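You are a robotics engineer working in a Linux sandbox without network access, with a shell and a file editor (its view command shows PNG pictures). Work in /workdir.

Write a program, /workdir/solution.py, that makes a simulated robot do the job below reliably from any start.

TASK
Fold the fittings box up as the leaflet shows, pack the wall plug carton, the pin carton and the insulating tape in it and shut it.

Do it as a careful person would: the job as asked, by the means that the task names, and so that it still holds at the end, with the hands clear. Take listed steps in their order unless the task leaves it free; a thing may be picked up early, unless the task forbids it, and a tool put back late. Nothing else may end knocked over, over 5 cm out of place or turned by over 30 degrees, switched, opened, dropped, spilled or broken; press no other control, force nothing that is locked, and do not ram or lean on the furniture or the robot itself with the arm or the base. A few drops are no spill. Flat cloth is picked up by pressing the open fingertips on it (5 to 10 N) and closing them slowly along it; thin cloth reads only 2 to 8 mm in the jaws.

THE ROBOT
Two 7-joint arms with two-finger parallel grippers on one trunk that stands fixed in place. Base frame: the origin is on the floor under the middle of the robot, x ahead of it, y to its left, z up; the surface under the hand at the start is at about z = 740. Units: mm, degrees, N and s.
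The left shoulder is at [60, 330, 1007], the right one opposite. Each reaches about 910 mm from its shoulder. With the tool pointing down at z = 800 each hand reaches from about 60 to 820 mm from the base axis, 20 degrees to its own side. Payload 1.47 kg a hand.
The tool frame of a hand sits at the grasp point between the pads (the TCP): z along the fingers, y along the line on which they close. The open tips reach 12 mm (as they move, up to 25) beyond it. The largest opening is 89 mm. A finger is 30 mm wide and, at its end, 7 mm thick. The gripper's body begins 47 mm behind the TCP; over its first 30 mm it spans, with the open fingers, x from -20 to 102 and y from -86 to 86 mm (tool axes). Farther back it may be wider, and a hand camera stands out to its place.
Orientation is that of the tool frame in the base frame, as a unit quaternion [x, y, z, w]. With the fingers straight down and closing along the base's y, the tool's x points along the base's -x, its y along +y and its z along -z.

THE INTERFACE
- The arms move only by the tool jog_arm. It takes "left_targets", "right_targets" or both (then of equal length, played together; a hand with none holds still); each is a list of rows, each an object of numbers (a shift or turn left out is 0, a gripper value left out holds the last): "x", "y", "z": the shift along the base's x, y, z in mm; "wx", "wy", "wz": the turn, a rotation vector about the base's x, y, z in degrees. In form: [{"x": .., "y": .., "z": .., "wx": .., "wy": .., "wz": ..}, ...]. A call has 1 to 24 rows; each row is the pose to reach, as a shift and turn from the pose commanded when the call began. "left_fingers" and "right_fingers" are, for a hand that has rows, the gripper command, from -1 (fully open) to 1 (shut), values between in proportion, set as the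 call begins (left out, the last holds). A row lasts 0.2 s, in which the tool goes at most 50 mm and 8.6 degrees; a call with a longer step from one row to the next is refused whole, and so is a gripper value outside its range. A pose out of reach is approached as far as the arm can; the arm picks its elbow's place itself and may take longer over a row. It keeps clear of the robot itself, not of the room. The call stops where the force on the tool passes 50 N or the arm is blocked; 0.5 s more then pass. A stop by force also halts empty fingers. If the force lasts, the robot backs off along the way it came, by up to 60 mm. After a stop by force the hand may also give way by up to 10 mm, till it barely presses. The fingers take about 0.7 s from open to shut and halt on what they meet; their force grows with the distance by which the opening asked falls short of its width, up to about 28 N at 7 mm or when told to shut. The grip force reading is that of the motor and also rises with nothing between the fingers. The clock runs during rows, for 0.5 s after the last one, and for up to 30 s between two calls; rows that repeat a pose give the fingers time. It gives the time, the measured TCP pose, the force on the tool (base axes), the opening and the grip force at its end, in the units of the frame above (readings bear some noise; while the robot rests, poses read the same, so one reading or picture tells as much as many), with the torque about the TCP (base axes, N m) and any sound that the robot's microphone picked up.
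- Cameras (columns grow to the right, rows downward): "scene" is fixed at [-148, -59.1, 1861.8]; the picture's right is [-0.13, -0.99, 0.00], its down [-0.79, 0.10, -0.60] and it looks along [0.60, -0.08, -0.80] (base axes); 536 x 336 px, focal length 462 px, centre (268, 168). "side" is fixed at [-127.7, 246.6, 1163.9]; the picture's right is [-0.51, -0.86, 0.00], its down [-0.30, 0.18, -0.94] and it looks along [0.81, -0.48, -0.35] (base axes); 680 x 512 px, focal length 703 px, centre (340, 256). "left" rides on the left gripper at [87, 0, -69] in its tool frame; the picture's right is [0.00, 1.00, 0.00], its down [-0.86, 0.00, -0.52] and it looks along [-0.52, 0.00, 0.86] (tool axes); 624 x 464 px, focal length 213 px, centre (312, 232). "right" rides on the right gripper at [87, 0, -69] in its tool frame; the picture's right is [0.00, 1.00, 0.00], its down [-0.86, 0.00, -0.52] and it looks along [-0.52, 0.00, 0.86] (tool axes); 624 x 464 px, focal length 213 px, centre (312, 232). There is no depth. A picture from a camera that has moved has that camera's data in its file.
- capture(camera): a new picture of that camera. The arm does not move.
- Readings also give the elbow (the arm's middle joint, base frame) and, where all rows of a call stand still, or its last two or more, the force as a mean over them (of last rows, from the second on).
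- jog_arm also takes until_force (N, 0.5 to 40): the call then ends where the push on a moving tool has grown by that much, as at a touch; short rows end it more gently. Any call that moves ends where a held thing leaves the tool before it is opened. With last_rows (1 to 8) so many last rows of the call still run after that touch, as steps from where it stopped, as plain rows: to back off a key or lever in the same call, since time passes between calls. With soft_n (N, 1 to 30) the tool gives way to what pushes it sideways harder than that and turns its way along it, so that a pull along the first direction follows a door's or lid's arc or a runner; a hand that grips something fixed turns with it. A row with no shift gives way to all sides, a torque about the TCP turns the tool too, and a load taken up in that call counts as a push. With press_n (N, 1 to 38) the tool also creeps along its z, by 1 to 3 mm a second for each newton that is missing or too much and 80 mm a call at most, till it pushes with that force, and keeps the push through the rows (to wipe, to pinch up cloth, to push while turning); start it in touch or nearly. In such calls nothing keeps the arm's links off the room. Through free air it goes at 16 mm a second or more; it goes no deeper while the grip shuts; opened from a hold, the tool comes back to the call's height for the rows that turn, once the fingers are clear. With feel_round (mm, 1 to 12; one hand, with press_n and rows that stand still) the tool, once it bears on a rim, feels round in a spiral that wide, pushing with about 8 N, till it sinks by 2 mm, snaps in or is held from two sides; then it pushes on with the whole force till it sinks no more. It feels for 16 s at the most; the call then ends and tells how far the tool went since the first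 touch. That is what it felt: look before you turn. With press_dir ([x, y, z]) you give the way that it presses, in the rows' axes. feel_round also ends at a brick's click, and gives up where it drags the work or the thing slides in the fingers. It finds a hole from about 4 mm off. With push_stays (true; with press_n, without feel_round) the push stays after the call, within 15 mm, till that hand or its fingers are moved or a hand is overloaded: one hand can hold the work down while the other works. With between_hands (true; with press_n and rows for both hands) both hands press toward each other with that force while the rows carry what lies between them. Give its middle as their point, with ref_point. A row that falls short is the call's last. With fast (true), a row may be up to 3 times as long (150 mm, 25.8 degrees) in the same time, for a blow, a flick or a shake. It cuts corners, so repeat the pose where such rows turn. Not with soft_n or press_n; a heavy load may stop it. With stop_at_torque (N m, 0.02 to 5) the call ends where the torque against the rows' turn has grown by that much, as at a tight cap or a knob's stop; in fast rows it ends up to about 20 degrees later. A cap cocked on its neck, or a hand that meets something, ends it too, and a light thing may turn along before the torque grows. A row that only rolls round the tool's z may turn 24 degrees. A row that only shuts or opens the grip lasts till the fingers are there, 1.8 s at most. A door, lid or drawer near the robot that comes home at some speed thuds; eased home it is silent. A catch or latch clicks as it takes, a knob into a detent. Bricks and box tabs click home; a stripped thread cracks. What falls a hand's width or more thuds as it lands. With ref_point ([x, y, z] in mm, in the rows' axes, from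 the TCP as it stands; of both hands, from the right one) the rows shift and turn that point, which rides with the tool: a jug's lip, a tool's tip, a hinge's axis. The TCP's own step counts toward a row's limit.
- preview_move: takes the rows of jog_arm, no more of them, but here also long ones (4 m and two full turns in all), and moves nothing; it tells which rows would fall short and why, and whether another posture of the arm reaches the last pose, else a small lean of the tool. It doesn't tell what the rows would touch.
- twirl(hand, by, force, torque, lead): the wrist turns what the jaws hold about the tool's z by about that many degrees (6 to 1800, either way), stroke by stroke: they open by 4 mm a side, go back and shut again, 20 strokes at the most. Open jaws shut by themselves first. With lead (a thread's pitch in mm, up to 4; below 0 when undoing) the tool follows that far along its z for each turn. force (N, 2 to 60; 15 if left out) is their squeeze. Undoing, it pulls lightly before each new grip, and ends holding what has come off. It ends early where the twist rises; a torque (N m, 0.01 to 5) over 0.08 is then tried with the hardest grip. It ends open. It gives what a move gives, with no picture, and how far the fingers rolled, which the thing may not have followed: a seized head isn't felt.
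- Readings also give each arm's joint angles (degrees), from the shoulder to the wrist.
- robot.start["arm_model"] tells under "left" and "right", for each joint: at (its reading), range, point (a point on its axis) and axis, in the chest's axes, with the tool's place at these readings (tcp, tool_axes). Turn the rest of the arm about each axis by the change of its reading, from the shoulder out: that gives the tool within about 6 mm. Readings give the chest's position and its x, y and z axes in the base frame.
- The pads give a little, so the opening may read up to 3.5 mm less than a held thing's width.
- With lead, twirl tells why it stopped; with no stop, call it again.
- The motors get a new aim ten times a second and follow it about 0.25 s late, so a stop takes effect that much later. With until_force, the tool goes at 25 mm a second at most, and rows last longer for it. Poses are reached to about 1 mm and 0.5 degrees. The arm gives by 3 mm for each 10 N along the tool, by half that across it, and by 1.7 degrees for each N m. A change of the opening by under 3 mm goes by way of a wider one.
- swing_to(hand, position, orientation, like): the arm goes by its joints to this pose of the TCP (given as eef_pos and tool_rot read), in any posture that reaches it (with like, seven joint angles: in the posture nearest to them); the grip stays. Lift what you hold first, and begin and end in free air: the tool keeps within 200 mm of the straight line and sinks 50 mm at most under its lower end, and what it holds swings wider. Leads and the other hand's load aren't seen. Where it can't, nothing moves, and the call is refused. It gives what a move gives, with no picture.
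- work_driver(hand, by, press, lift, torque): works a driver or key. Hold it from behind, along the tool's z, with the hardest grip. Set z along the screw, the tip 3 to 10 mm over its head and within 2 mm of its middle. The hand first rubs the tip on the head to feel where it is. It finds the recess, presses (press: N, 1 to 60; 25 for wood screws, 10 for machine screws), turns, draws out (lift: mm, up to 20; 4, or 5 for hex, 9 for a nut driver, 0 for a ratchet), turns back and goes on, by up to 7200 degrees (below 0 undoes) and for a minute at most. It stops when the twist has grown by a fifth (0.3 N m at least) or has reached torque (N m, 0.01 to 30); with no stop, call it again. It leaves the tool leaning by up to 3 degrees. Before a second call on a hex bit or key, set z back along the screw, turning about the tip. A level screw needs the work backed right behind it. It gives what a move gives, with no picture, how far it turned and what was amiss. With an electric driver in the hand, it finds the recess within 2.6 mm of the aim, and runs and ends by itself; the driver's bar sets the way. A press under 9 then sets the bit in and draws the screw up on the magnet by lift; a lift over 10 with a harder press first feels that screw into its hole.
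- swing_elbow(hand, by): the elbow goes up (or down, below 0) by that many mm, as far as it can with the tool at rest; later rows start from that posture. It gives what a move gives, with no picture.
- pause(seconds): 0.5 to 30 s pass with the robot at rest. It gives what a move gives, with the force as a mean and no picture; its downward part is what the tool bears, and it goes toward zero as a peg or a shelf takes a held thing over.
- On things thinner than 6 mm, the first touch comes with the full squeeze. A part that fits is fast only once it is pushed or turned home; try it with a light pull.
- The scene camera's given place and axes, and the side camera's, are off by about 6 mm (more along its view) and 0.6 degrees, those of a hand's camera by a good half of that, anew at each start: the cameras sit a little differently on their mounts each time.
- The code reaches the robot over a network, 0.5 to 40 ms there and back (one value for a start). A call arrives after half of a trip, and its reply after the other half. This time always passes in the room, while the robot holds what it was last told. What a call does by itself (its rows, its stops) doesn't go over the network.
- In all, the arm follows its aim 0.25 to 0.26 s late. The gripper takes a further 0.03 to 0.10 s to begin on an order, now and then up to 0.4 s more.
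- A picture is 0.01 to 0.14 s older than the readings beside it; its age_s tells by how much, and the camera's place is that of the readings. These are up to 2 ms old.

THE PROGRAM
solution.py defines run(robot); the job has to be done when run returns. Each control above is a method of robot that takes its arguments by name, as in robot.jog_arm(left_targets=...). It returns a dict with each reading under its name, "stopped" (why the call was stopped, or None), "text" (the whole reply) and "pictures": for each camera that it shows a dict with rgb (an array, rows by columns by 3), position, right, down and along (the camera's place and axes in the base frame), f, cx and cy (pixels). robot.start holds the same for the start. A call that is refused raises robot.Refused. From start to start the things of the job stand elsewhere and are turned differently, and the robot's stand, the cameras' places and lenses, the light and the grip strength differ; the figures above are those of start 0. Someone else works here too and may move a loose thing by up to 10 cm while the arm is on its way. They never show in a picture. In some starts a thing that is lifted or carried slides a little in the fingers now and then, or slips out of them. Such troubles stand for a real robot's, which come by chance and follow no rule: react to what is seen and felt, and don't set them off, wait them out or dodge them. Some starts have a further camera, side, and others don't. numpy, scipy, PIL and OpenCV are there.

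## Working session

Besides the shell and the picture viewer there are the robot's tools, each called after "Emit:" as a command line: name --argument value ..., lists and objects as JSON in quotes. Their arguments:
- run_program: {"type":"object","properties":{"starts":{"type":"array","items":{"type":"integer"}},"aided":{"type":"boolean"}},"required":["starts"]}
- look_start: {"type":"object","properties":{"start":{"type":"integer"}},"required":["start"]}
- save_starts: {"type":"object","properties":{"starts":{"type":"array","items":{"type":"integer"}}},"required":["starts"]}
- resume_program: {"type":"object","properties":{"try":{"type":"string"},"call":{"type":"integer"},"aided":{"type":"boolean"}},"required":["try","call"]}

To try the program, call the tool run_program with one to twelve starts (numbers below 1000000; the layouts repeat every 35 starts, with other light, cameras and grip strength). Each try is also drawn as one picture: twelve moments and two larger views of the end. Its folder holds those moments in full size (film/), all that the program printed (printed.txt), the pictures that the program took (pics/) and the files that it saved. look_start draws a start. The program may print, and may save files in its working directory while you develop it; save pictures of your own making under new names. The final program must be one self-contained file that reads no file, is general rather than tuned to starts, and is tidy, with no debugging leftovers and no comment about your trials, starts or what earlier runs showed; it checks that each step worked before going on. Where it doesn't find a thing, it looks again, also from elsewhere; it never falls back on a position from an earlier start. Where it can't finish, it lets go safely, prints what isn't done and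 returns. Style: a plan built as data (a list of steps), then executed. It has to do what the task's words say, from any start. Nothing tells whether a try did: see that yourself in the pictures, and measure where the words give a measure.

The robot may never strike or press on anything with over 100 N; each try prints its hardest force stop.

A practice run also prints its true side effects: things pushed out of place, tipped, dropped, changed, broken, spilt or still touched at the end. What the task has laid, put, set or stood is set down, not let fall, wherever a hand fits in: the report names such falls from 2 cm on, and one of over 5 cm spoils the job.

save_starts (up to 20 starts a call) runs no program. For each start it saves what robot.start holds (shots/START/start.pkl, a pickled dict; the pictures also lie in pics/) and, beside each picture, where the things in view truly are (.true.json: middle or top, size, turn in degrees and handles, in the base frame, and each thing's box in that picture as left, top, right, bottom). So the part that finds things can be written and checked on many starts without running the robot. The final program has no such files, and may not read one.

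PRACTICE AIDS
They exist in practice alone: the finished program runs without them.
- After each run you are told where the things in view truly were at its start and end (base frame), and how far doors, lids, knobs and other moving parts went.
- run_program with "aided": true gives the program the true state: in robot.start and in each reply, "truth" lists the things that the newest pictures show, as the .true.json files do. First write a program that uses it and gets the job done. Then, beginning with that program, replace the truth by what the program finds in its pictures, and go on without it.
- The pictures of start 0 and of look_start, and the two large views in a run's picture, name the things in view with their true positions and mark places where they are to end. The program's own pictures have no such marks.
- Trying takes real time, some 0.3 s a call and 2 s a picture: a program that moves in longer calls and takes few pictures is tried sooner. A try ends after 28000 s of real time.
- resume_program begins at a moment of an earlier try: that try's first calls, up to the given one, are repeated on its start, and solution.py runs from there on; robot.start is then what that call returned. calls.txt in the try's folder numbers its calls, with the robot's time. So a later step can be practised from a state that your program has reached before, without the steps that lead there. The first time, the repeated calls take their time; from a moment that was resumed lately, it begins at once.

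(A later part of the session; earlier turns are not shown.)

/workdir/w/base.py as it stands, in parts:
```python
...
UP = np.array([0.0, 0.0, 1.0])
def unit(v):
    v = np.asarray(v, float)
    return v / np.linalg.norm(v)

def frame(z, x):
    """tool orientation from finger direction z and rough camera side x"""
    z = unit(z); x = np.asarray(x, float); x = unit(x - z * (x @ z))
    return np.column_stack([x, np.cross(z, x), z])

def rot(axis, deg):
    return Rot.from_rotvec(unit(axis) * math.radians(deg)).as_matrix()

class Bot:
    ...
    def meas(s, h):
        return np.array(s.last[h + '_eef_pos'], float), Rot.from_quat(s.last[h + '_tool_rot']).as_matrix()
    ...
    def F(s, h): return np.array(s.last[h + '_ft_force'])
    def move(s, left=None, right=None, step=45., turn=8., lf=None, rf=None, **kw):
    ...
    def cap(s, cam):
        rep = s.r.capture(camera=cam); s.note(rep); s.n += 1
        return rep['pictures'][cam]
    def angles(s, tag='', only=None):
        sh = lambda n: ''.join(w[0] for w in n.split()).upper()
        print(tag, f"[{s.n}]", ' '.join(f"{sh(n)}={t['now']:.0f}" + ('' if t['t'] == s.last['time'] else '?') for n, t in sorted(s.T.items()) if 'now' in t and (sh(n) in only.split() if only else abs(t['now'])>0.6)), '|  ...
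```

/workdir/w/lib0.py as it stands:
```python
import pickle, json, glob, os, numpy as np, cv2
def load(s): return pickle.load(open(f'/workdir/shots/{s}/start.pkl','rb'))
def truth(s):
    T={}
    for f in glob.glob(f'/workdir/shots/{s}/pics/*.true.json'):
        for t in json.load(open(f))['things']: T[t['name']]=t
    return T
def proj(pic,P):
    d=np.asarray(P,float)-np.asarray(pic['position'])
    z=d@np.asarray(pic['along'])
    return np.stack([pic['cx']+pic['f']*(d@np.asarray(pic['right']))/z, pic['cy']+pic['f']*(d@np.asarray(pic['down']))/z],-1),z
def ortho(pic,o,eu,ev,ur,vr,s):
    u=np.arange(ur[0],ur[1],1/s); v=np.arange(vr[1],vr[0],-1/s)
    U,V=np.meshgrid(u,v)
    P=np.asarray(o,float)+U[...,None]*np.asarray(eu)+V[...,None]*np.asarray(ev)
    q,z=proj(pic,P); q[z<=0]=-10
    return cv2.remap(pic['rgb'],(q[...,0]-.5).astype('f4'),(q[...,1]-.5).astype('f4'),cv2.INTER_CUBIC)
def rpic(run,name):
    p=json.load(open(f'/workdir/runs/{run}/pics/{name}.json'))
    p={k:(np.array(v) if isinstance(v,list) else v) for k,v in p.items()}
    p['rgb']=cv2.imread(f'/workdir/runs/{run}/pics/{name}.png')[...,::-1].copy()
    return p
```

Emit:
resume_program --try "009_start21" --call 25 --aided true

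```text
start 21: the program ran to its end; ended at 78 s after 27 calls; force stops 0; side effects: fit box is still touched; picture: runs/011_start21/film.png
truly, at the start (base frame, mm): fittings box middle [596.0, -26.0, 741.0], turned -90.0 degrees; wall plug carton middle [745.0, 224.0, 749.0], turned 44.0 degrees; fittings box inside top [600.0, -26.0, 742.0], turned -90.0 degrees; pin carton middle [730.0, -273.0, 748.0], turned -117.0 degrees; insulating tape middle [637.0, 209.0, 748.0], turned 174.0 degrees; fittings box right front ear middle [523.0, -125.0, 741.0], turned to -0.0 degrees (shut 90.0, open 0.0); fittings box front wall middle [521.0, -26.0, 741.0], turned to 0.0 degrees (shut 90.0, open 0.0); fittings box right wall top middle [595.0, -161.0, 741.0], turned to -0.0 degrees (shut 90.0, open 0.0); fittings box right outer wall middle [595.0, -133.0, 741.0], turned to -0.0 degrees (shut 90.0, open 0.0); fittings box right inner wall middle [595.0, -189.0, 741.0], turned to -0.0 degrees (shut 90.0, open 0.0); fittings box right back ear middle [668.0, -126.0, 741.0], turned to 0.0 degrees (shut 90.0, open 0.0); fittings box left front ear middle [523.0, 73.0, 741.0], turned to -0.0 degrees (shut 90.0, open 0.0); wide washer middle [560.0, -403.0, 759.0], turned 0.0 degrees; fittings box back wall middle [670.0, -26.0, 741.0], turned to -0.0 degrees (shut 90.0, open 0.0); fittings box left outer wall middle [596.0, 81.0, 741.0], turned to -0.0 degrees (shut 90.0, open 0.0); fittings box left inner wall middle [596.0, 137.0, 741.0], turned to -0.0 degrees (shut 90.0, open 0.0)
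truly, at the end (base frame, mm): fittings box middle [570.0, -31.0, 741.0], turned -80.0 degrees; wall plug carton middle [745.0, 224.0, 749.0], turned 44.0 degrees; fittings box inside top [574.0, -30.0, 742.0], turned -80.0 degrees; pin carton middle [730.0, -273.0, 748.0], turned -117.0 degrees; insulating tape middle [637.0, 209.0, 748.0], turned 174.0 degrees; fittings box left outer wall middle [551.0, 74.0, 741.0], turned to 0.5 degrees (shut 90.0, open 0.0); fittings box right front ear middle [519.0, -141.0, 752.0], turned to -2.1 degrees (shut 90.0, open 0.0); fittings box front wall middle [500.0, -44.0, 753.0], turned to 28.0 degrees (shut 90.0, open 0.0); fittings box back wall middle [644.0, -18.0, 741.0], turned to 0.0 degrees (shut 90.0, open 0.0); fittings box right outer wall middle [589.0, -136.0, 741.0], turned to 0.1 degrees (shut 90.0, open 0.0); fittings box left back ear middle [624.0, 80.0, 741.0], turned to 1.2 degrees (shut 90.0, open 0.0); fittings box left wall top middle [546.0, 102.0, 741.0], turned to -0.1 degrees (shut 90.0, open 0.0); fittings box left front ear middle [483.0, 54.0, 752.0], turned to -2.1 degrees (shut 90.0, open 0.0); fittings box right wall top middle [594.0, -164.0, 741.0], turned to -0.1 degrees (shut 90.0, open 0.0); fittings box left inner wall middle [541.0, 129.0, 742.0], turned to -0.1 degrees (shut 90.0, open 0.0); fittings box right inner wall middle [599.0, -191.0, 741.0], turned to -0.0 degrees (shut 90.0, open 0.0)
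truly, parts that move: fittings box right front ear turns from 90 (shut) to 0 (open) degrees: -0 at the start, -24.6 to -0 on the way, -2.1 at the end; fittings box front wall turns from 90 (shut) to 0 (open) degrees: 0 at the start, 0 to 148.6 on the way, 28 at the end; fittings box right wall top turns from 90 (shut) to 0 (open) degrees: -0 at the start, -0.1 to -0 on the way, -0.1 at the end; fittings box right outer wall turns from 90 (shut) to 0 (open) degrees: -0 at the start, -0 to 0.7 on the way, 0.1 at the end; fittings box right inner wall turns from 90 (shut) to 0 (open) degrees: -0 at the start, -0 to -0 on the way, -0 at the end; fittings box right back ear turns from 90 (shut) to 0 (open) degrees: 0 at the start, 0 to 0 on the way, 0 at the end; fittings box left front ear turns from 90 (shut) to 0 (open) degrees: -0 at the start, -24.6 to -0 on the way, -2.1 at the end; fittings box back wall turns from 90 (shut) to 0 (open) degrees: -0 at the start, -0 to 0.1 on the way, 0 at the end
[ 51.  -30.6  23.3] [3] FW=141 LBE=1 LFE=-6 RFE=-6 | box 569.0 -32.0 741.0 -84.0 0 F [ 2.8  0.2 10.7] [-4.8  0.1  5.8]
[ 50.4 -25.6  22.7] [4] FW=143 LBE=1 LFE=-10 LOW=1 RFE=-10 ROW=1 | box 571.0 -31.0 741.0 -82.0 0 F [ 4.4 -0.7 10. ] [-9.8 -2.2 16.3]
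[ 49.3 -21.6  21.6] [5] FW=145 LBE=1 LFE=-14 LOW=1 RFE=-14 ROW=1 | box 572.0 -30.0 741.0 -80.0 0 F [ 6.3  0.8 10.2] [-10.1  -2.   21. ]
[ 49.3 -21.5  21.4] [6] FW=145 LBE=1 LFE=-15 LOW=1 RFE=-15 ROW=1 | box 572.0 -30.0 741.0 -80.0 0 F [6.6 0.1 9.6] [-10.3  -2.5  24.6]
  short right 18.1 
[ 49.2 -21.3  21.1] [7] FW=146 LBE=1 LFE=-17 LOW=1 RFE=-17 ROW=1 | box 572.0 -30.0 741.0 -80.0 0 F [6.9 0.2 8.6] [-13.6  -5.1  31.3]
  short right 20.5 
[ 49.3 -20.8  20.6] [8] FW=147 LBE=1 LFE=-19 LOW=1 RFE=-19 ROW=1 | box 572.0 -30.0 741.0 -80.0 0 F [8.9 0.1 7.6] [-15.3  -5.3  36.3]
  short right 23.3 
[ 49.1 -19.6  19.4] [9] FW=148 LBE=1 LFE=-24 LOW=1 RFE=-24 ROW=1 | box 572.0 -30.0 741.0 -80.0 0 F [10.6  0.3  7.8] [-14.9  -6.5  39. ]
rel [13] FW=86 LBE=1 LFE=-8 LOW=1 RFE=-8 | box 572.0 -30.0 741.0 -79.0 0 F [ 2.5  1.8 12.3] [-0.5  0.8 -0.6]
back [15] FW=18 LBE=1 LFE=-1 RFE=-1 | box 570.0 -31.0 741.0 -80.0 0 F [ 0.6  3.5 11.7] [-0.5  0.1  0.3]
rel [17] FW=46 LBE=1 LFE=-4 RFE=-4 | box 570.0 -31.0 741.0 -80.0 0 F [ 1.1  2.6 11.9] [ 0.  -0.5 -0.4]
back [19] LBE=1 | box 570.0 -31.0 741.0 -80.0 0 F [ 1.5  2.6 11.4] [1.6 0.3 3.6]
rel [21] FW=28 LBE=1 LFE=-2 RFE=-2 | box 570.0 -31.0 741.0 -80.0 0 F [ 1.3  1.7 11.9] [-1.  -0.4 -0.3]
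40 every row is in reach
30 every row is in reach
20 every row is in reach
10 every row is in reach
0 every row is in reach
dict_keys(['stopped', 'text', 'every row is in reach', 'truth', 'pictures'])
```

```bash
cd /workdir
cat > w/e7.py <<'E'
def run(robot):
    b = Bot(robot)
    A=np.array
    s=robot.start['pictures']['side']; a=A(s['along']); p=A(s['position'])+a*600+A([0,0,10])
    h=unit([a[0],a[1],0])
    R=frame(s['down'],-a)
    print(p)
    b.move(left=(p,R),right=(A([400,-450,1050.]),b.cmd['right'][1]))
    for f in (-1,0,1):
        b.move(left=[(p,R)]*4,lf=f); b.cap('side'); print(f,b.last['left_gripper_width'],b.last['left_eef_pos'],b.last['left_tool_rot'])
    R=R@rot([0,0,1],-90)
    b.move(left=(p,R)); b.cap('side'); print(f,b.last['left_gripper_width'],b.last['left_eef_pos'],b.last['left_tool_rot'])
E
cat w/base.py w/e7.py > solution.py
```

```text
(no output)
```

Emit:
run_program --starts '[0]' --aided true

```text
start 0: the program ran to its end; ended at 9 s after 9 calls; force stops 0; side effects: none; picture: runs/012_start0/film.png
truly, at the start (base frame, mm): fittings box middle [592.0, -220.0, 741.0], turned -60.0 degrees; wall plug carton middle [484.0, 125.0, 749.0], turned -57.0 degrees; fittings box inside top [595.0, -218.0, 742.0], turned -60.0 degrees; pin carton middle [808.0, -272.0, 748.0], turned 60.0 degrees; insulating tape middle [455.0, 21.0, 748.0], turned 78.0 degrees; fittings box front wall middle [528.0, -257.0, 741.0], turned to 0.0 degrees (shut 90.0, open 0.0); fittings box left front ear middle [479.0, -170.0, 741.0], turned to -0.0 degrees (shut 90.0, open 0.0); fittings box right front ear middle [578.0, -342.0, 741.0], turned to -0.0 degrees (shut 90.0, open 0.0); fittings box left outer wall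 middle [538.0, -127.0, 741.0], turned to -0.0 degrees (shut 90.0, open 0.0); fittings box right outer wall middle [645.0, -313.0, 741.0], turned to -0.0 degrees (shut 90.0, open 0.0); fittings box left wall top middle [524.0, -103.0, 741.0], turned to -0.0 degrees (shut 90.0, open 0.0); fittings box right wall top middle [659.0, -337.0, 741.0], turned to -0.0 degrees (shut 90.0, open 0.0); fittings box left inner wall middle [510.0, -79.0, 741.0], turned to -0.0 degrees (shut 90.0, open 0.0); fittings box back wall middle [656.0, -183.0, 741.0], turned to -0.0 degrees (shut 90.0, open 0.0); fittings box right inner wall middle [673.0, -361.0, 741.0], turned to -0.0 degrees (shut 90.0, open 0.0); fittings box left back ear middle [605.0, -98.0, 741.0], turned to 0.0 degrees (shut 90.0, open 0.0)
truly, at the end (base frame, mm): fittings box middle [592.0, -220.0, 741.0], turned -60.0 degrees; wall plug carton middle [484.0, 125.0, 749.0], turned -57.0 degrees; fittings box inside top [595.0, -218.0, 742.0], turned -60.0 degrees; pin carton middle [808.0, -272.0, 748.0], turned 60.0 degrees; insulating tape middle [455.0, 21.0, 748.0], turned 78.0 degrees; fittings box left inner wall middle [510.0, -79.0, 741.0], turned to -0.0 degrees (shut 90.0, open 0.0); fittings box left front ear middle [479.0, -170.0, 741.0], turned to -0.0 degrees (shut 90.0, open 0.0); fittings box left wall top middle [524.0, -103.0, 741.0], turned to -0.0 degrees (shut 90.0, open 0.0); fittings box left outer wall middle [538.0, -127.0, 741.0], turned to -0.0 degrees (shut 90.0, open 0.0); fittings box left back ear middle [605.0, -98.0, 741.0], turned to 0.0 degrees (shut 90.0, open 0.0); fittings box front wall middle [528.0, -257.0, 741.0], turned to 0.0 degrees (shut 90.0, open 0.0); fittings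 box right front ear middle [578.0, -342.0, 741.0], turned to -0.0 degrees (shut 90.0, open 0.0); fittings box left lid wing middle [675.0, -66.0, 741.0], turned to 0.0 degrees (shut 90.0, open 0.0); fittings box back wall middle [656.0, -183.0, 741.0], turned to -0.0 degrees (shut 90.0, open 0.0); fittings box right outer wall middle [645.0, -313.0, 741.0], turned to -0.0 degrees (shut 90.0, open 0.0); fittings box right wall top middle [659.0, -337.0, 741.0], turned to -0.0 degrees (shut 90.0, open 0.0)
truly, parts that move: fittings box front wall turns from 90 (shut) to 0 (open) degrees: 0 at the start, 0 to 0 on the way, 0 at the end; fittings box left front ear turns from 90 (shut) to 0 (open) degrees: -0 at the start, -0 to -0 on the way, -0 at the end; fittings box right front ear turns from 90 (shut) to 0 (open) degrees: -0 at the start, -0 to -0 on the way, -0 at the end; fittings box left outer wall turns from 90 (shut) to 0 (open) degrees: -0 at the start, -0 to -0 on the way, -0 at the end; fittings box right outer wall turns from 90 (shut) to 0 (open) degrees: -0 at the start, -0 to -0 on the way, -0 at the end; fittings box left wall top turns from 90 (shut) to 0 (open) degrees: -0 at the start, -0 to -0 on the way, -0 at the end; fittings box right wall top turns from 90 (shut) to 0 (open) degrees: -0 at the start, -0 to -0 on the way, -0 at the end; fittings box left inner wall turns from 90 (shut) to 0 (open) degrees: -0 at the start, -0 to -0 on the way, -0 at the end
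[356.3 -40.7 966.1]
-1 88.8 [354.7, -41.6, 966.2] [0.26, 0.949, 0.045, -0.171]
0 44.5 [354.7, -41.6, 966.2] [0.26, 0.949, 0.045, -0.171]
1 0.1 [354.7, -41.6, 966.2] [0.26, 0.949, 0.045, -0.171]
1 0.1 [355.5, -40.3, 965.9] [-0.488, 0.855, 0.153, -0.087]
```

```bash
cd /workdir; python3 - <<'E'
import sys; sys.path.insert(0,'w')
from lib0 import *
from scipy.spatial.transform import Rotation as Rot
N=[os.path.basename(f)[:-4] for f in sorted(glob.glob('runs/012_start0/pics/*_side.png'))][1:]
ims=[]
for i,n in enumerate(N):
    p=rpic('012_start0',n)
    R=Rot.from_quat([0.26, 0.949, 0.045, -0.171] if i<3 else [-0.488, 0.855, 0.153, -0.087]).as_matrix()
    o=[354.7, -41.6, 966.2] if i<3 else [355.5, -40.3, 965.9]
    s=2.0
    im=ortho(p,o,R[:,1] if i<3 else R[:,0],-R[:,2],(-95,95) if i<3 else (-60,130),(-40,200),s)
    im=(255*(im/255.)**0.6).astype('u1')
    u0=-95 if i<3 else -60
    for u in range(-80,130,20): x=int((u-u0)*s); im[::4,x:x+1]=(255,0,0); cv2.putText(im,str(u),(x-10,10),0,0.3,(0,0,255))
    for v in range(-20,200,20): y=int((200-v)*s); im[y,::4]=(255,0,0); cv2.putText(im,str(-v),(0,y),0,0.3,(0,0,255))
    ims.append(im)
cv2.imwrite('w/a.png',np.hstack(ims)[...,::-1])
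E
```

```text
(no output)
```

View /workdir/w/a.png

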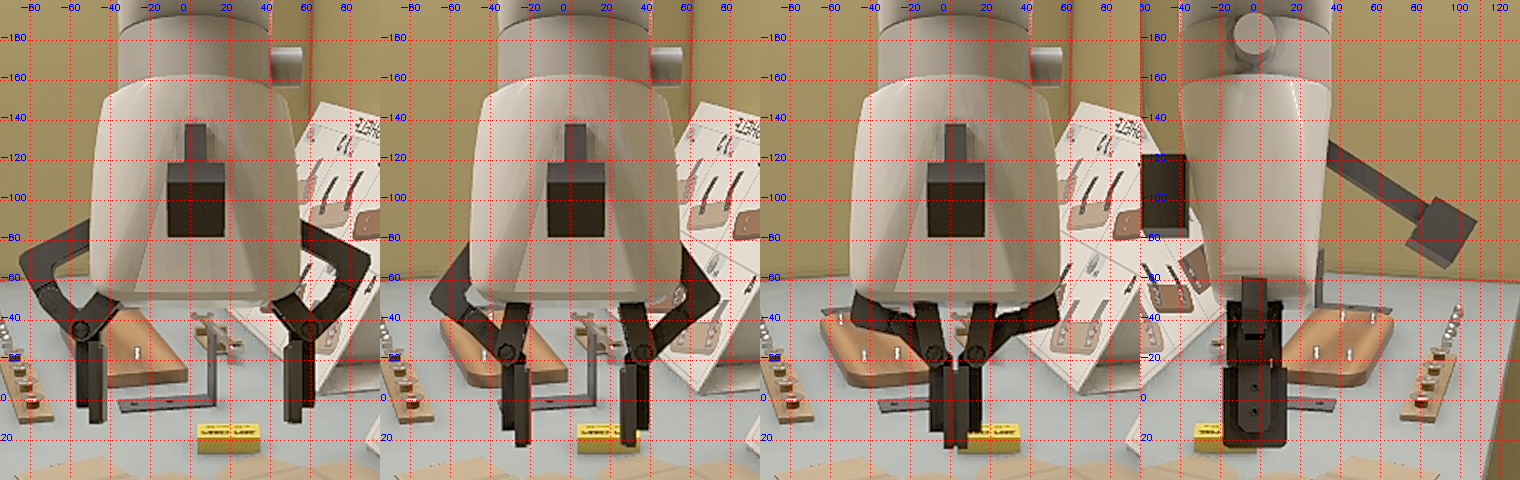

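```bash
cd /workdir
cat > w/kin.py <<'E'
class Arm:
    """Kinematics of one arm, from the model that the robot hands out."""
    def __init__(s, model, chest):
        s.q0 = np.radians(model['at']); s.lim = np.radians(model['range'])
        s.pt = np.array(model['point']) + chest; s.ax = np.array([unit(a) for a in model['axis']])
        s.tcp = np.array(model['tcp']) + chest; s.R0 = np.array(model['tool_axes']).T
        s.K = [np.array([[0, -a[2], a[1]], [a[2], 0, -a[0]], [-a[1], a[0], 0]]) for a in s.ax]
    def fk(s, q):
        R, t = np.eye(3), np.zeros(3); P, A = [], []
        for i in range(7):
            P.append(R @ s.pt[i] + t); A.append(R @ s.ax[i])
            d = q[i] - s.q0[i]; K = s.K[i]
            Q = np.eye(3) + math.sin(d) * K + (1 - math.cos(d)) * K @ K
            t = R @ (s.pt[i] - Q @ s.pt[i]) + t; R = R @ Q
        return R @ s.tcp + t, R @ s.R0, np.array(P), np.array(A)
    def ik(s, p, R, q, iters=40):
        q = np.array(q, float)
        for _ in range(iters):
            p1, R1, P, A = s.fk(q)
            e = np.r_[(p - p1) / 200, Rot.from_matrix(R @ R1.T).as_rotvec()]
            if np.linalg.norm(e) < 2e-3: break
            J = np.vstack([np.cross(A, p1 - P).T / 200, A.T])
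            room = np.minimum(q - s.lim[:, 0], s.lim[:, 1] - q)
            W = np.clip(room / 0.35, 0.05, 1.0)
            Jw = J * W
            dq = W * (Jw.T @ np.linalg.solve(Jw @ Jw.T + 0.003 * np.eye(6), e))
            q = np.clip(q + dq * min(1, 0.3 / (np.abs(dq).max() + 1e-9)), s.lim[:, 0], s.lim[:, 1])
        return q, np.linalg.norm(e) * 200
E
python3 - <<'E'
import sys; sys.path.insert(0,'w')
from lib0 import *
exec(open('w/base.py').read()); exec(open('w/kin.py').read())
d=load(21); A={h:Arm(d['arm_model'][h],np.array(d['chest position'])) for h in ('left','right')}
print(A['left'].fk(np.radians([114.3, -47.2, -78.5, 95.3, -46.0, 94.7, -144.0]))[:2],'true 558.9, 300.4, 1048.7')
print(A['right'].fk(np.radians([85.3, -19.8, -74.3, 106.5, -19.4, 79.5, -164.5]))[:3],'true 521.3, -330.3, 1051.2')
p,R,P,Ax=A['left'].fk(A['left'].q0); print(np.linalg.norm(P[3]-P[0]),np.linalg.norm(P[5]-P[3]),R.T@(P[5]-p))
# table geometry ortho for 3 stands
ims=[]
for s,cams in ((0,('scene','left','right')),(21,('scene','left','right')),(13,('scene','left','right'))):
    d=load(s); o=np.zeros((440,560,3),'u1')
    for c in cams:
        im=ortho(d['pictures'][c],[0,0,740],[0,-1,0],[1,0,0],(-750,650),(0,1100),0.4)
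        m=(o.sum(2)==0); o[m]=im[m]
    for x in range(0,1100,100): o[int((1100-x)*.4)-1,::3]=(255,0,0); cv2.putText(o,str(x),(0,int((1100-x)*.4)),0,0.35,(255,255,0))
    for y in range(-600,800,100): o[::3,int((750-y)*.4)]=(255,0,0); cv2.putText(o,str(y),(int((750-y)*.4)-12,10),0,0.35,(255,255,0))
    ims.append(o)
cv2.imwrite('w/a.png',np.hstack(ims)[...,::-1])
E
```

```text
(array([ 559.1,  299.7, 1049. ]), array([[-1.,  0., -0.],
       [ 0.,  1., -0.],
       [ 0., -0., -1.]])) true 558.9, 300.4, 1048.7
(array([ 521.5, -330.4, 1051.4]), array([[-1., -0.,  0.],
       [-0.,  1.,  0.],
       [-0.,  0., -1.]]), array([[  60.1, -330.1, 1007. ],
       [  60.1, -330.1, 1007. ],
       [  52. , -429. , 1282.7],
       [ 103.5, -419.8, 1287.5],
       [ 447.6, -350.7, 1298. ],
       [ 447.6, -350.7, 1298. ],
       [ 521.1, -330.4, 1201.2]])) true 521.3, -330.3, 1051.2
297.68884762449534 351.1370387754616 [  66.4   37.  -246.8]
```

View /workdir/w/a.png

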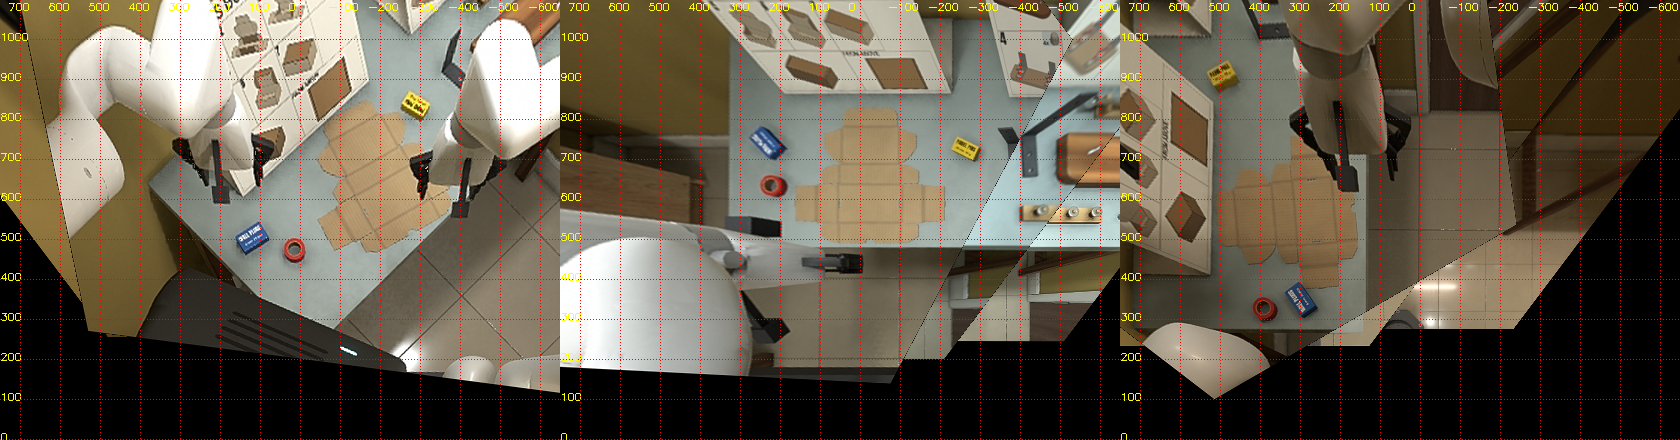

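```bash
cd /workdir; cat >> w/kin.py <<'E'

TIP = 24.3
class Frame:
    def __init__(s, xy, yaw, z=740.):
        s.o = np.array([xy[0], xy[1], z], float); s.yaw = yaw; s.R = rot(UP, yaw)
    def p(s, *q): return s.o + s.R @ np.array(q, float)
    def inv(s, p): return s.R.T @ (np.asarray(p) - s.o)
    def tip(s, q, R, reach=TIP):
        R = s.R @ R
        return s.p(*q) - reach * R[:, 2], R

def lean(az, tilt, cam):
    """wrist leans toward azimuth az by tilt; cam = camera azimuth before leaning"""
    a, c = math.radians(az), math.radians(cam)
    return rot([-math.sin(a), math.cos(a), 0], tilt) @ frame([0, 0, -1], [math.cos(c), math.sin(c), 0])

def blend(a, b, k, extra=0):
    """k poses from a to b: the fingers swing the short way, the roll gets `extra` whole turns"""
    (p0, R0), (p1, R1) = a, b
    c = np.cross(R0[:, 2], R1[:, 2]); ang = math.degrees(math.atan2(np.linalg.norm(c), R0[:, 2] @ R1[:, 2]))
    c = c if np.linalg.norm(c) > 1e-6 else R0[:, 0]
    M = (rot(c, ang) @ R0).T @ R1
    roll = math.degrees(math.atan2(M[1, 0], M[0, 0])) + 360 * extra
    return [(p0 + (p1 - p0) * t, rot(c, ang * t) @ R0 @ rot(UP, roll * t)) for t in np.arange(1, k + 1) / k]

class Bot2(Bot):
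    def __init__(s, robot):
        super().__init__(robot)
        model = robot.start.get('arm_model')
        if model is None:
            import pickle; model = pickle.load(open('/workdir/shots/0/start.pkl', 'rb'))['arm_model']
        s.arm = {h: Arm(model[h], np.array(robot.start['chest position'])) for h in ('left', 'right')}
        for a in s.arm.values(): a.lim[6] = (-20, 20)
    def q(s, h): return np.radians(s.last[h + '_joint angles'])
    def transit(s, h, way, high=900., back=0):
        """poses that lead high over the table to way[0], wound so that the wrist has room for all of way"""
        p0, R0 = s.cmd[h]; p1, R1 = way[0]
        a = (np.r_[p0[:2], max(p0[2], high)], R0); b = (np.r_[p1[:2], max(p1[2], high)], R1)
        q = s.q(h); j7 = []; worst = 0
        for p, R in [a] + blend(a, b, 8): q, e = s.arm[h].ik(p, R, q)
        prev = b
        for w in way:
            for p, R in blend(prev, w, 2): q, e = s.arm[h].ik(p, R, q); worst = max(worst, e)
            j7.append(q[6]); prev = w
        k = -round((max(j7) + min(j7)) / 2 / (2 * math.pi))
        sg = np.sign(s.arm[h].ax[6] @ s.arm[h].R0[:, 2])
        if worst > 2: print('  IK', h, 'miss', round(worst))
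        return [a] + blend(a, b, 12 if k else 4, int(k * sg)) + [way[0]]
    def go(s, h, way, high=900., f=None):
        return s.move(**{h: s.transit(h, way, high), h[0] + 'f': f})
    def box(s):
        t = s.T['fittings box']; return Frame(t['centre'], t['yaw'])
    def tipin(s, h, F):
        p, R = s.meas(h); return F.inv(p + TIP * R[:, 2])
    def joints(s, h): return np.round(s.last[h + '_joint angles']).astype(int)
E
cat > w/e8.py <<'E'
def run(robot):
    b = Bot2(robot); A=np.array
    T = Frame((253,-8),-45); B=b.box(); print('box in table',T.inv(B.o))
    # drag with left, open fingers
    RL=lean(180,20,0)
    RO=lean(180,20,0)
    b.move(right=(A([400,-400,1000.]),b.cmd['right'][1]))
    way=[B.tip((-20,10,30),RO,12)]
    b.go('left',way,f=-0.0); print(b.joints('left'))
    b.move(left=[B.tip((-20,10,10),RO,23)]); b.move(left=[B.tip((-20,10,-4),RO,23)]*3); b.angles('press')
    d0=T.inv(B.p(0,-30,0))[1]+8; print('need',d0)
    for i in range(3):
        p,R=b.cmd['left']; b.move(left=(p+T.R@A([0,-d0,0]),R),step=10); b.cap('left'); B=b.box(); d0=T.inv(B.p(0,-30,0))[1]+8; b.angles(f'drag {d0:.0f}')
        if d0<4: break
    p,R=b.cmd['left']; b.move(left=[(p+[0,0,30],R),(p+T.R@A([-200,50,150]),R)]); b.cap('left'); B=b.box()
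    G=frame([0,1,0],[1,0,0])
    def pitch(F,a,dz=0):
        Q=rot([1,0,0],-a); return F.tip(A([0,48.3,1+dz])+Q@A([0,-81,0]),Q@G)
    W=Frame(T.p(330,35,0),-45)
    way=[B.tip((0,-130,1),G),pitch(B,0),pitch(W,0)]+[pitch(W,a) for a in (30,60,90,120)]
    b.go('right',way,f=0.4); print(b.joints('right'))
    b.move(right=[pitch(B,0)],step=15); b.cap('right'); b.move(right=[pitch(B,0)]*3,rf=1); print(b.last['right_gripper_width'],b.last['right_gripper_force']); b.angles('grasp')
    b.move(right=[pitch(B,10,2),pitch(W,10,2)],step=10,turn=3); b.angles('moved')
    for a in (30,60,90,110,125,135):
        W2=Frame(T.p(330,35-55*min(1,a/90),0),-45)
        b.move(right=[pitch(W2,a,-1)]*1,turn=5,step=15); b.angles(f'{a} {b.joints("right")}')
        if a in (60,110): b.cap('left')
    b.cap('side')
    b.move(right=[pitch(Frame(T.p(330,35-55*min(1,a/90),0),-45),a,1) for a in (120,90,60,30,10,0)],turn=6); b.cap('left'); b.angles('back')
E
cat w/base.py w/kin.py w/e8.py > solution.py
```

```text
(no output)
```

Emit:
run_program --starts '[27]' --aided true

```text
start 27: the program ran to its end; ended at 47 s after 29 calls; force stops 2, the hardest at 55 N; side effects: fit box is still touched; fit box front is still touched; fit box lid is still touched; picture: runs/013_start27/film.png
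truly, at the start (base frame, mm): fittings box middle [538.0, -137.0, 741.0], turned -51.0 degrees; wall plug carton middle [522.0, 113.0, 749.0], turned -44.0 degrees; fittings box inside top [541.0, -135.0, 742.0], turned -51.0 degrees; pin carton middle [876.0, -188.0, 748.0], turned 31.0 degrees; insulating tape middle [551.0, 251.0, 748.0], turned -9.0 degrees; fittings box front wall middle [480.0, -184.0, 741.0], turned to 0.0 degrees (shut 90.0, open 0.0); fittings box left front ear middle [419.0, -105.0, 741.0], turned to -0.0 degrees (shut 90.0, open 0.0); fittings box left outer wall middle [471.0, -54.0, 741.0], turned to -0.0 degrees (shut 90.0, open 0.0); fittings box left wall top middle [453.0, -32.0, 741.0], turned to -0.0 degrees (shut 90.0, open 0.0); fittings box right front ear middle [543.0, -260.0, 741.0], turned to -0.0 degrees (shut 90.0, open 0.0); fittings box left inner wall middle [436.0, -10.0, 741.0], turned to -0.0 degrees (shut 90.0, open 0.0); fittings box right outer wall middle [604.0, -221.0, 741.0], turned to -0.0 degrees (shut 90.0, open 0.0); fittings box back wall middle [596.0, -91.0, 741.0], turned to -0.0 degrees (shut 90.0, open 0.0); fittings box left back ear middle [532.0, -14.0, 741.0], turned to 0.0 degrees (shut 90.0, open 0.0); fittings box right wall top middle [622.0, -243.0, 741.0], turned to -0.0 degrees (shut 90.0, open 0.0); fittings box right back ear middle [656.0, -169.0, 741.0], turned to 0.0 degrees (shut 90.0, open 0.0)
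truly, at the end (base frame, mm): fittings box middle [495.0, -255.0, 791.0], turned -44.0 degrees; wall plug carton middle [522.0, 113.0, 749.0], turned -44.0 degrees; fittings box inside top [497.0, -253.0, 793.0], turned -44.0 degrees; pin carton middle [876.0, -188.0, 748.0], turned 31.0 degrees; insulating tape middle [551.0, 251.0, 748.0], turned -9.0 degrees; fittings box front wall middle [448.0, -302.0, 758.0], turned to -5.0 degrees (shut 90.0, open 0.0); fittings box left back ear middle [472.0, -138.0, 810.0], turned to 1.2 degrees (shut 90.0, open 0.0); fittings box left lid wing middle [530.0, -89.0, 797.0], turned to 1.2 degrees (shut 90.0, open 0.0); fittings box back wall middle [544.0, -206.0, 807.0], turned to -33.0 degrees (shut 90.0, open 0.0); fittings box lid middle [594.0, -154.0, 794.0], turned to -2.2 degrees (shut 90.0, open 0.0); fittings box left front ear middle [379.0, -231.0, 759.0], turned to -9.9 degrees (shut 90.0, open 0.0); fittings box right front ear middle [520.0, -371.0, 756.0], turned to 0.0 degrees (shut 90.0, open 0.0); fittings box left outer wall middle [419.0, -181.0, 794.0], turned to 0.8 degrees (shut 90.0, open 0.0); fittings box right outer wall middle [572.0, -330.0, 788.0], turned to 0.4 degrees (shut 90.0, open 0.0); fittings box left wall top middle [398.0, -161.0, 795.0], turned to 0.7 degrees (shut 90.0, open 0.0); fittings box tuck flap middle [642.0, -104.0, 781.0], turned to 1.0 degrees (shut 90.0, open 0.0)
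truly, parts that move: fittings box front wall turns from 90 (shut) to 0 (open) degrees: 0 at the start, -5 to 41.2 on the way, -5 at the end; fittings box left front ear turns from 90 (shut) to 0 (open) degrees: -0 at the start, -21.2 to -0 on the way, -9.9 at the end; fittings box left outer wall turns from 90 (shut) to 0 (open) degrees: -0 at the start, -0 to 4.4 on the way, 0.8 at the end; fittings box left wall top turns from 90 (shut) to 0 (open) degrees: -0 at the start, -0 to 1.2 on the way, 0.7 at the end; fittings box right front ear turns from 90 (shut) to 0 (open) degrees: -0 at the start, -0 to -0 on the way, 0 at the end; fittings box left inner wall turns from 90 (shut) to 0 (open) degrees: -0 at the start, -0 to 1.2 on the way, 0.8 at the end; fittings box right outer wall turns from 90 (shut) to 0 (open) degrees: -0 at the start, -0.6 to 0.9 on the way, 0.4 at the end; fittings box back wall turns from 90 (shut) to 0 (open) degrees: -0 at the start, -33 to 63.2 on the way, -33 at the end
box in table [292.7 110.3   0. ]
[ 49  37  -6 104  18  20 -22]
press [4]  | box 539.0 -139.0 741.0 -51.0 0 F [-2.6  1.5 11.9] [-0.7 -0.2 -0.1]
need 88.47300100405322
drag 34 [6]  | box 508.0 -184.0 741.0 -47.0 0 F [ 3.6  3.5 13.1] [-0.1  1.   0.3]
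drag 11 [8] FW=-1 | box 493.0 -202.0 741.0 -45.0 0 F [ 2.3  4.  14.4] [0.3 0.2 0.3]
drag 3 [10] FW=-2 | box 488.0 -208.0 741.0 -45.0 0 F [ 2.1  4.6 12.6] [-0.2 -0.5 -0.5]
  stopped: stopped in row 3 (left hand): the held thing left the tool; the commanded pose is now the measured one
[  58  -80 -136  153   35   30  -77]
2.0 24.6
grasp [17]  | box 486.0 -208.0 741.0 -45.0 0 F [ 0.2 -0.4 -0.5] [-0.2 -0.5  1.7]
moved [18] BW=7 | box 510.0 -217.0 752.0 -45.0 9 F [ 2.1 -0.1  3.6] [-2.5  0.2 -2.9]
30 [ 84 -96 -98 157  54 -36 -61] [19] BW=26 FW=4 LBE=2 LFE=-2 LOW=3 | box 504.0 -227.0 765.0 -45.0 26 F [ 2.7  1.7 12.5] [-1.1 -1.6 -9.5]
  stopped: stopped in row 5 (left hand): the held thing left the tool; the commanded pose is now the measured one
60 [ 97 -84 -88 152  67 -45 -56] [20] BW=31 FW=9 LBE=4 LFE=-13 LIW=1 LOW=4 LWT=1 | box 510.0 -226.0 774.0 -44.0 33 F [2.2 7.4 8.8] [-3.1 -6.8 -4.8]
  stopped: stopped in row 10 (left hand): the force on the tool passed its limit at 54 N (the readings are from after the stop) (hand on the other arm); the comm
90 [132 -69 -89 118 102 -69 -66] [22] BW=52 FW=23 LBE=2 LFE=-6 LIW=1 LLW=1 LOW=1 LWT=1 | box 518.0 -219.0 780.0 -43.0 53 F [3.7 8.4 4.8] [-0.9 -6.2 -0.9]
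  stopped: stopped in row 7 (left hand): the force on the tool passed its limit at 55 N (the readings are from after the stop) (hand on the other arm); the comma
110 [ 158  -67 -104   83  114  -84  -78] [23] BW=63 FW=30 LBE=1 LFE=-20 LIW=1 LLW=1 LOW=1 LWT=1 ROW=1 | box 555.0 -210.0 784.0 -44.0 63 F [-2.   5.7  6.8] [-0.6 -9.6  5.1]
  short right 37.9 , 1.0]]
stops so far: 2, the hardest at 55 N
125 [ 172  -69 -114   64  118  -92  -86] [25] BW=62 FW=41 LBE=1 LFE=-14 LIW=1 LLW=1 LOW=1 LWT=1 ROW=1 | box 556.0 -203.0 783.0 -45.0 62 F [ 5.8 17.6  3.1] [ -9.2 -22.3  15.3]
  short right 54.4 
stops so far: 2, the hardest at 55 N
135 [ 172  -69 -114   64  118  -92  -86] [26] BW=62 FW=41 LBE=1 LFE=-14 LIW=1 LLW=1 LOW=1 LWT=1 ROW=1 | box 556.0 -203.0 784.0 -45.0 62 F [ 5.4 17.6  1.8] [ -8.9 -21.9  14.3]
  short right 47.0 
stops so far: 2, the hardest at 55 N
back [29] BW=-33 FW=-5 LBE=1 LFE=-10 LIW=1? LLW=1 LOW=1 LWT=1 L=-2 TF=1 | box 495.0 -255.0 791.0 -44.0 24 F [ 0.1 -0.4  0.9] [ 0.4  0.1 -0.9]
```

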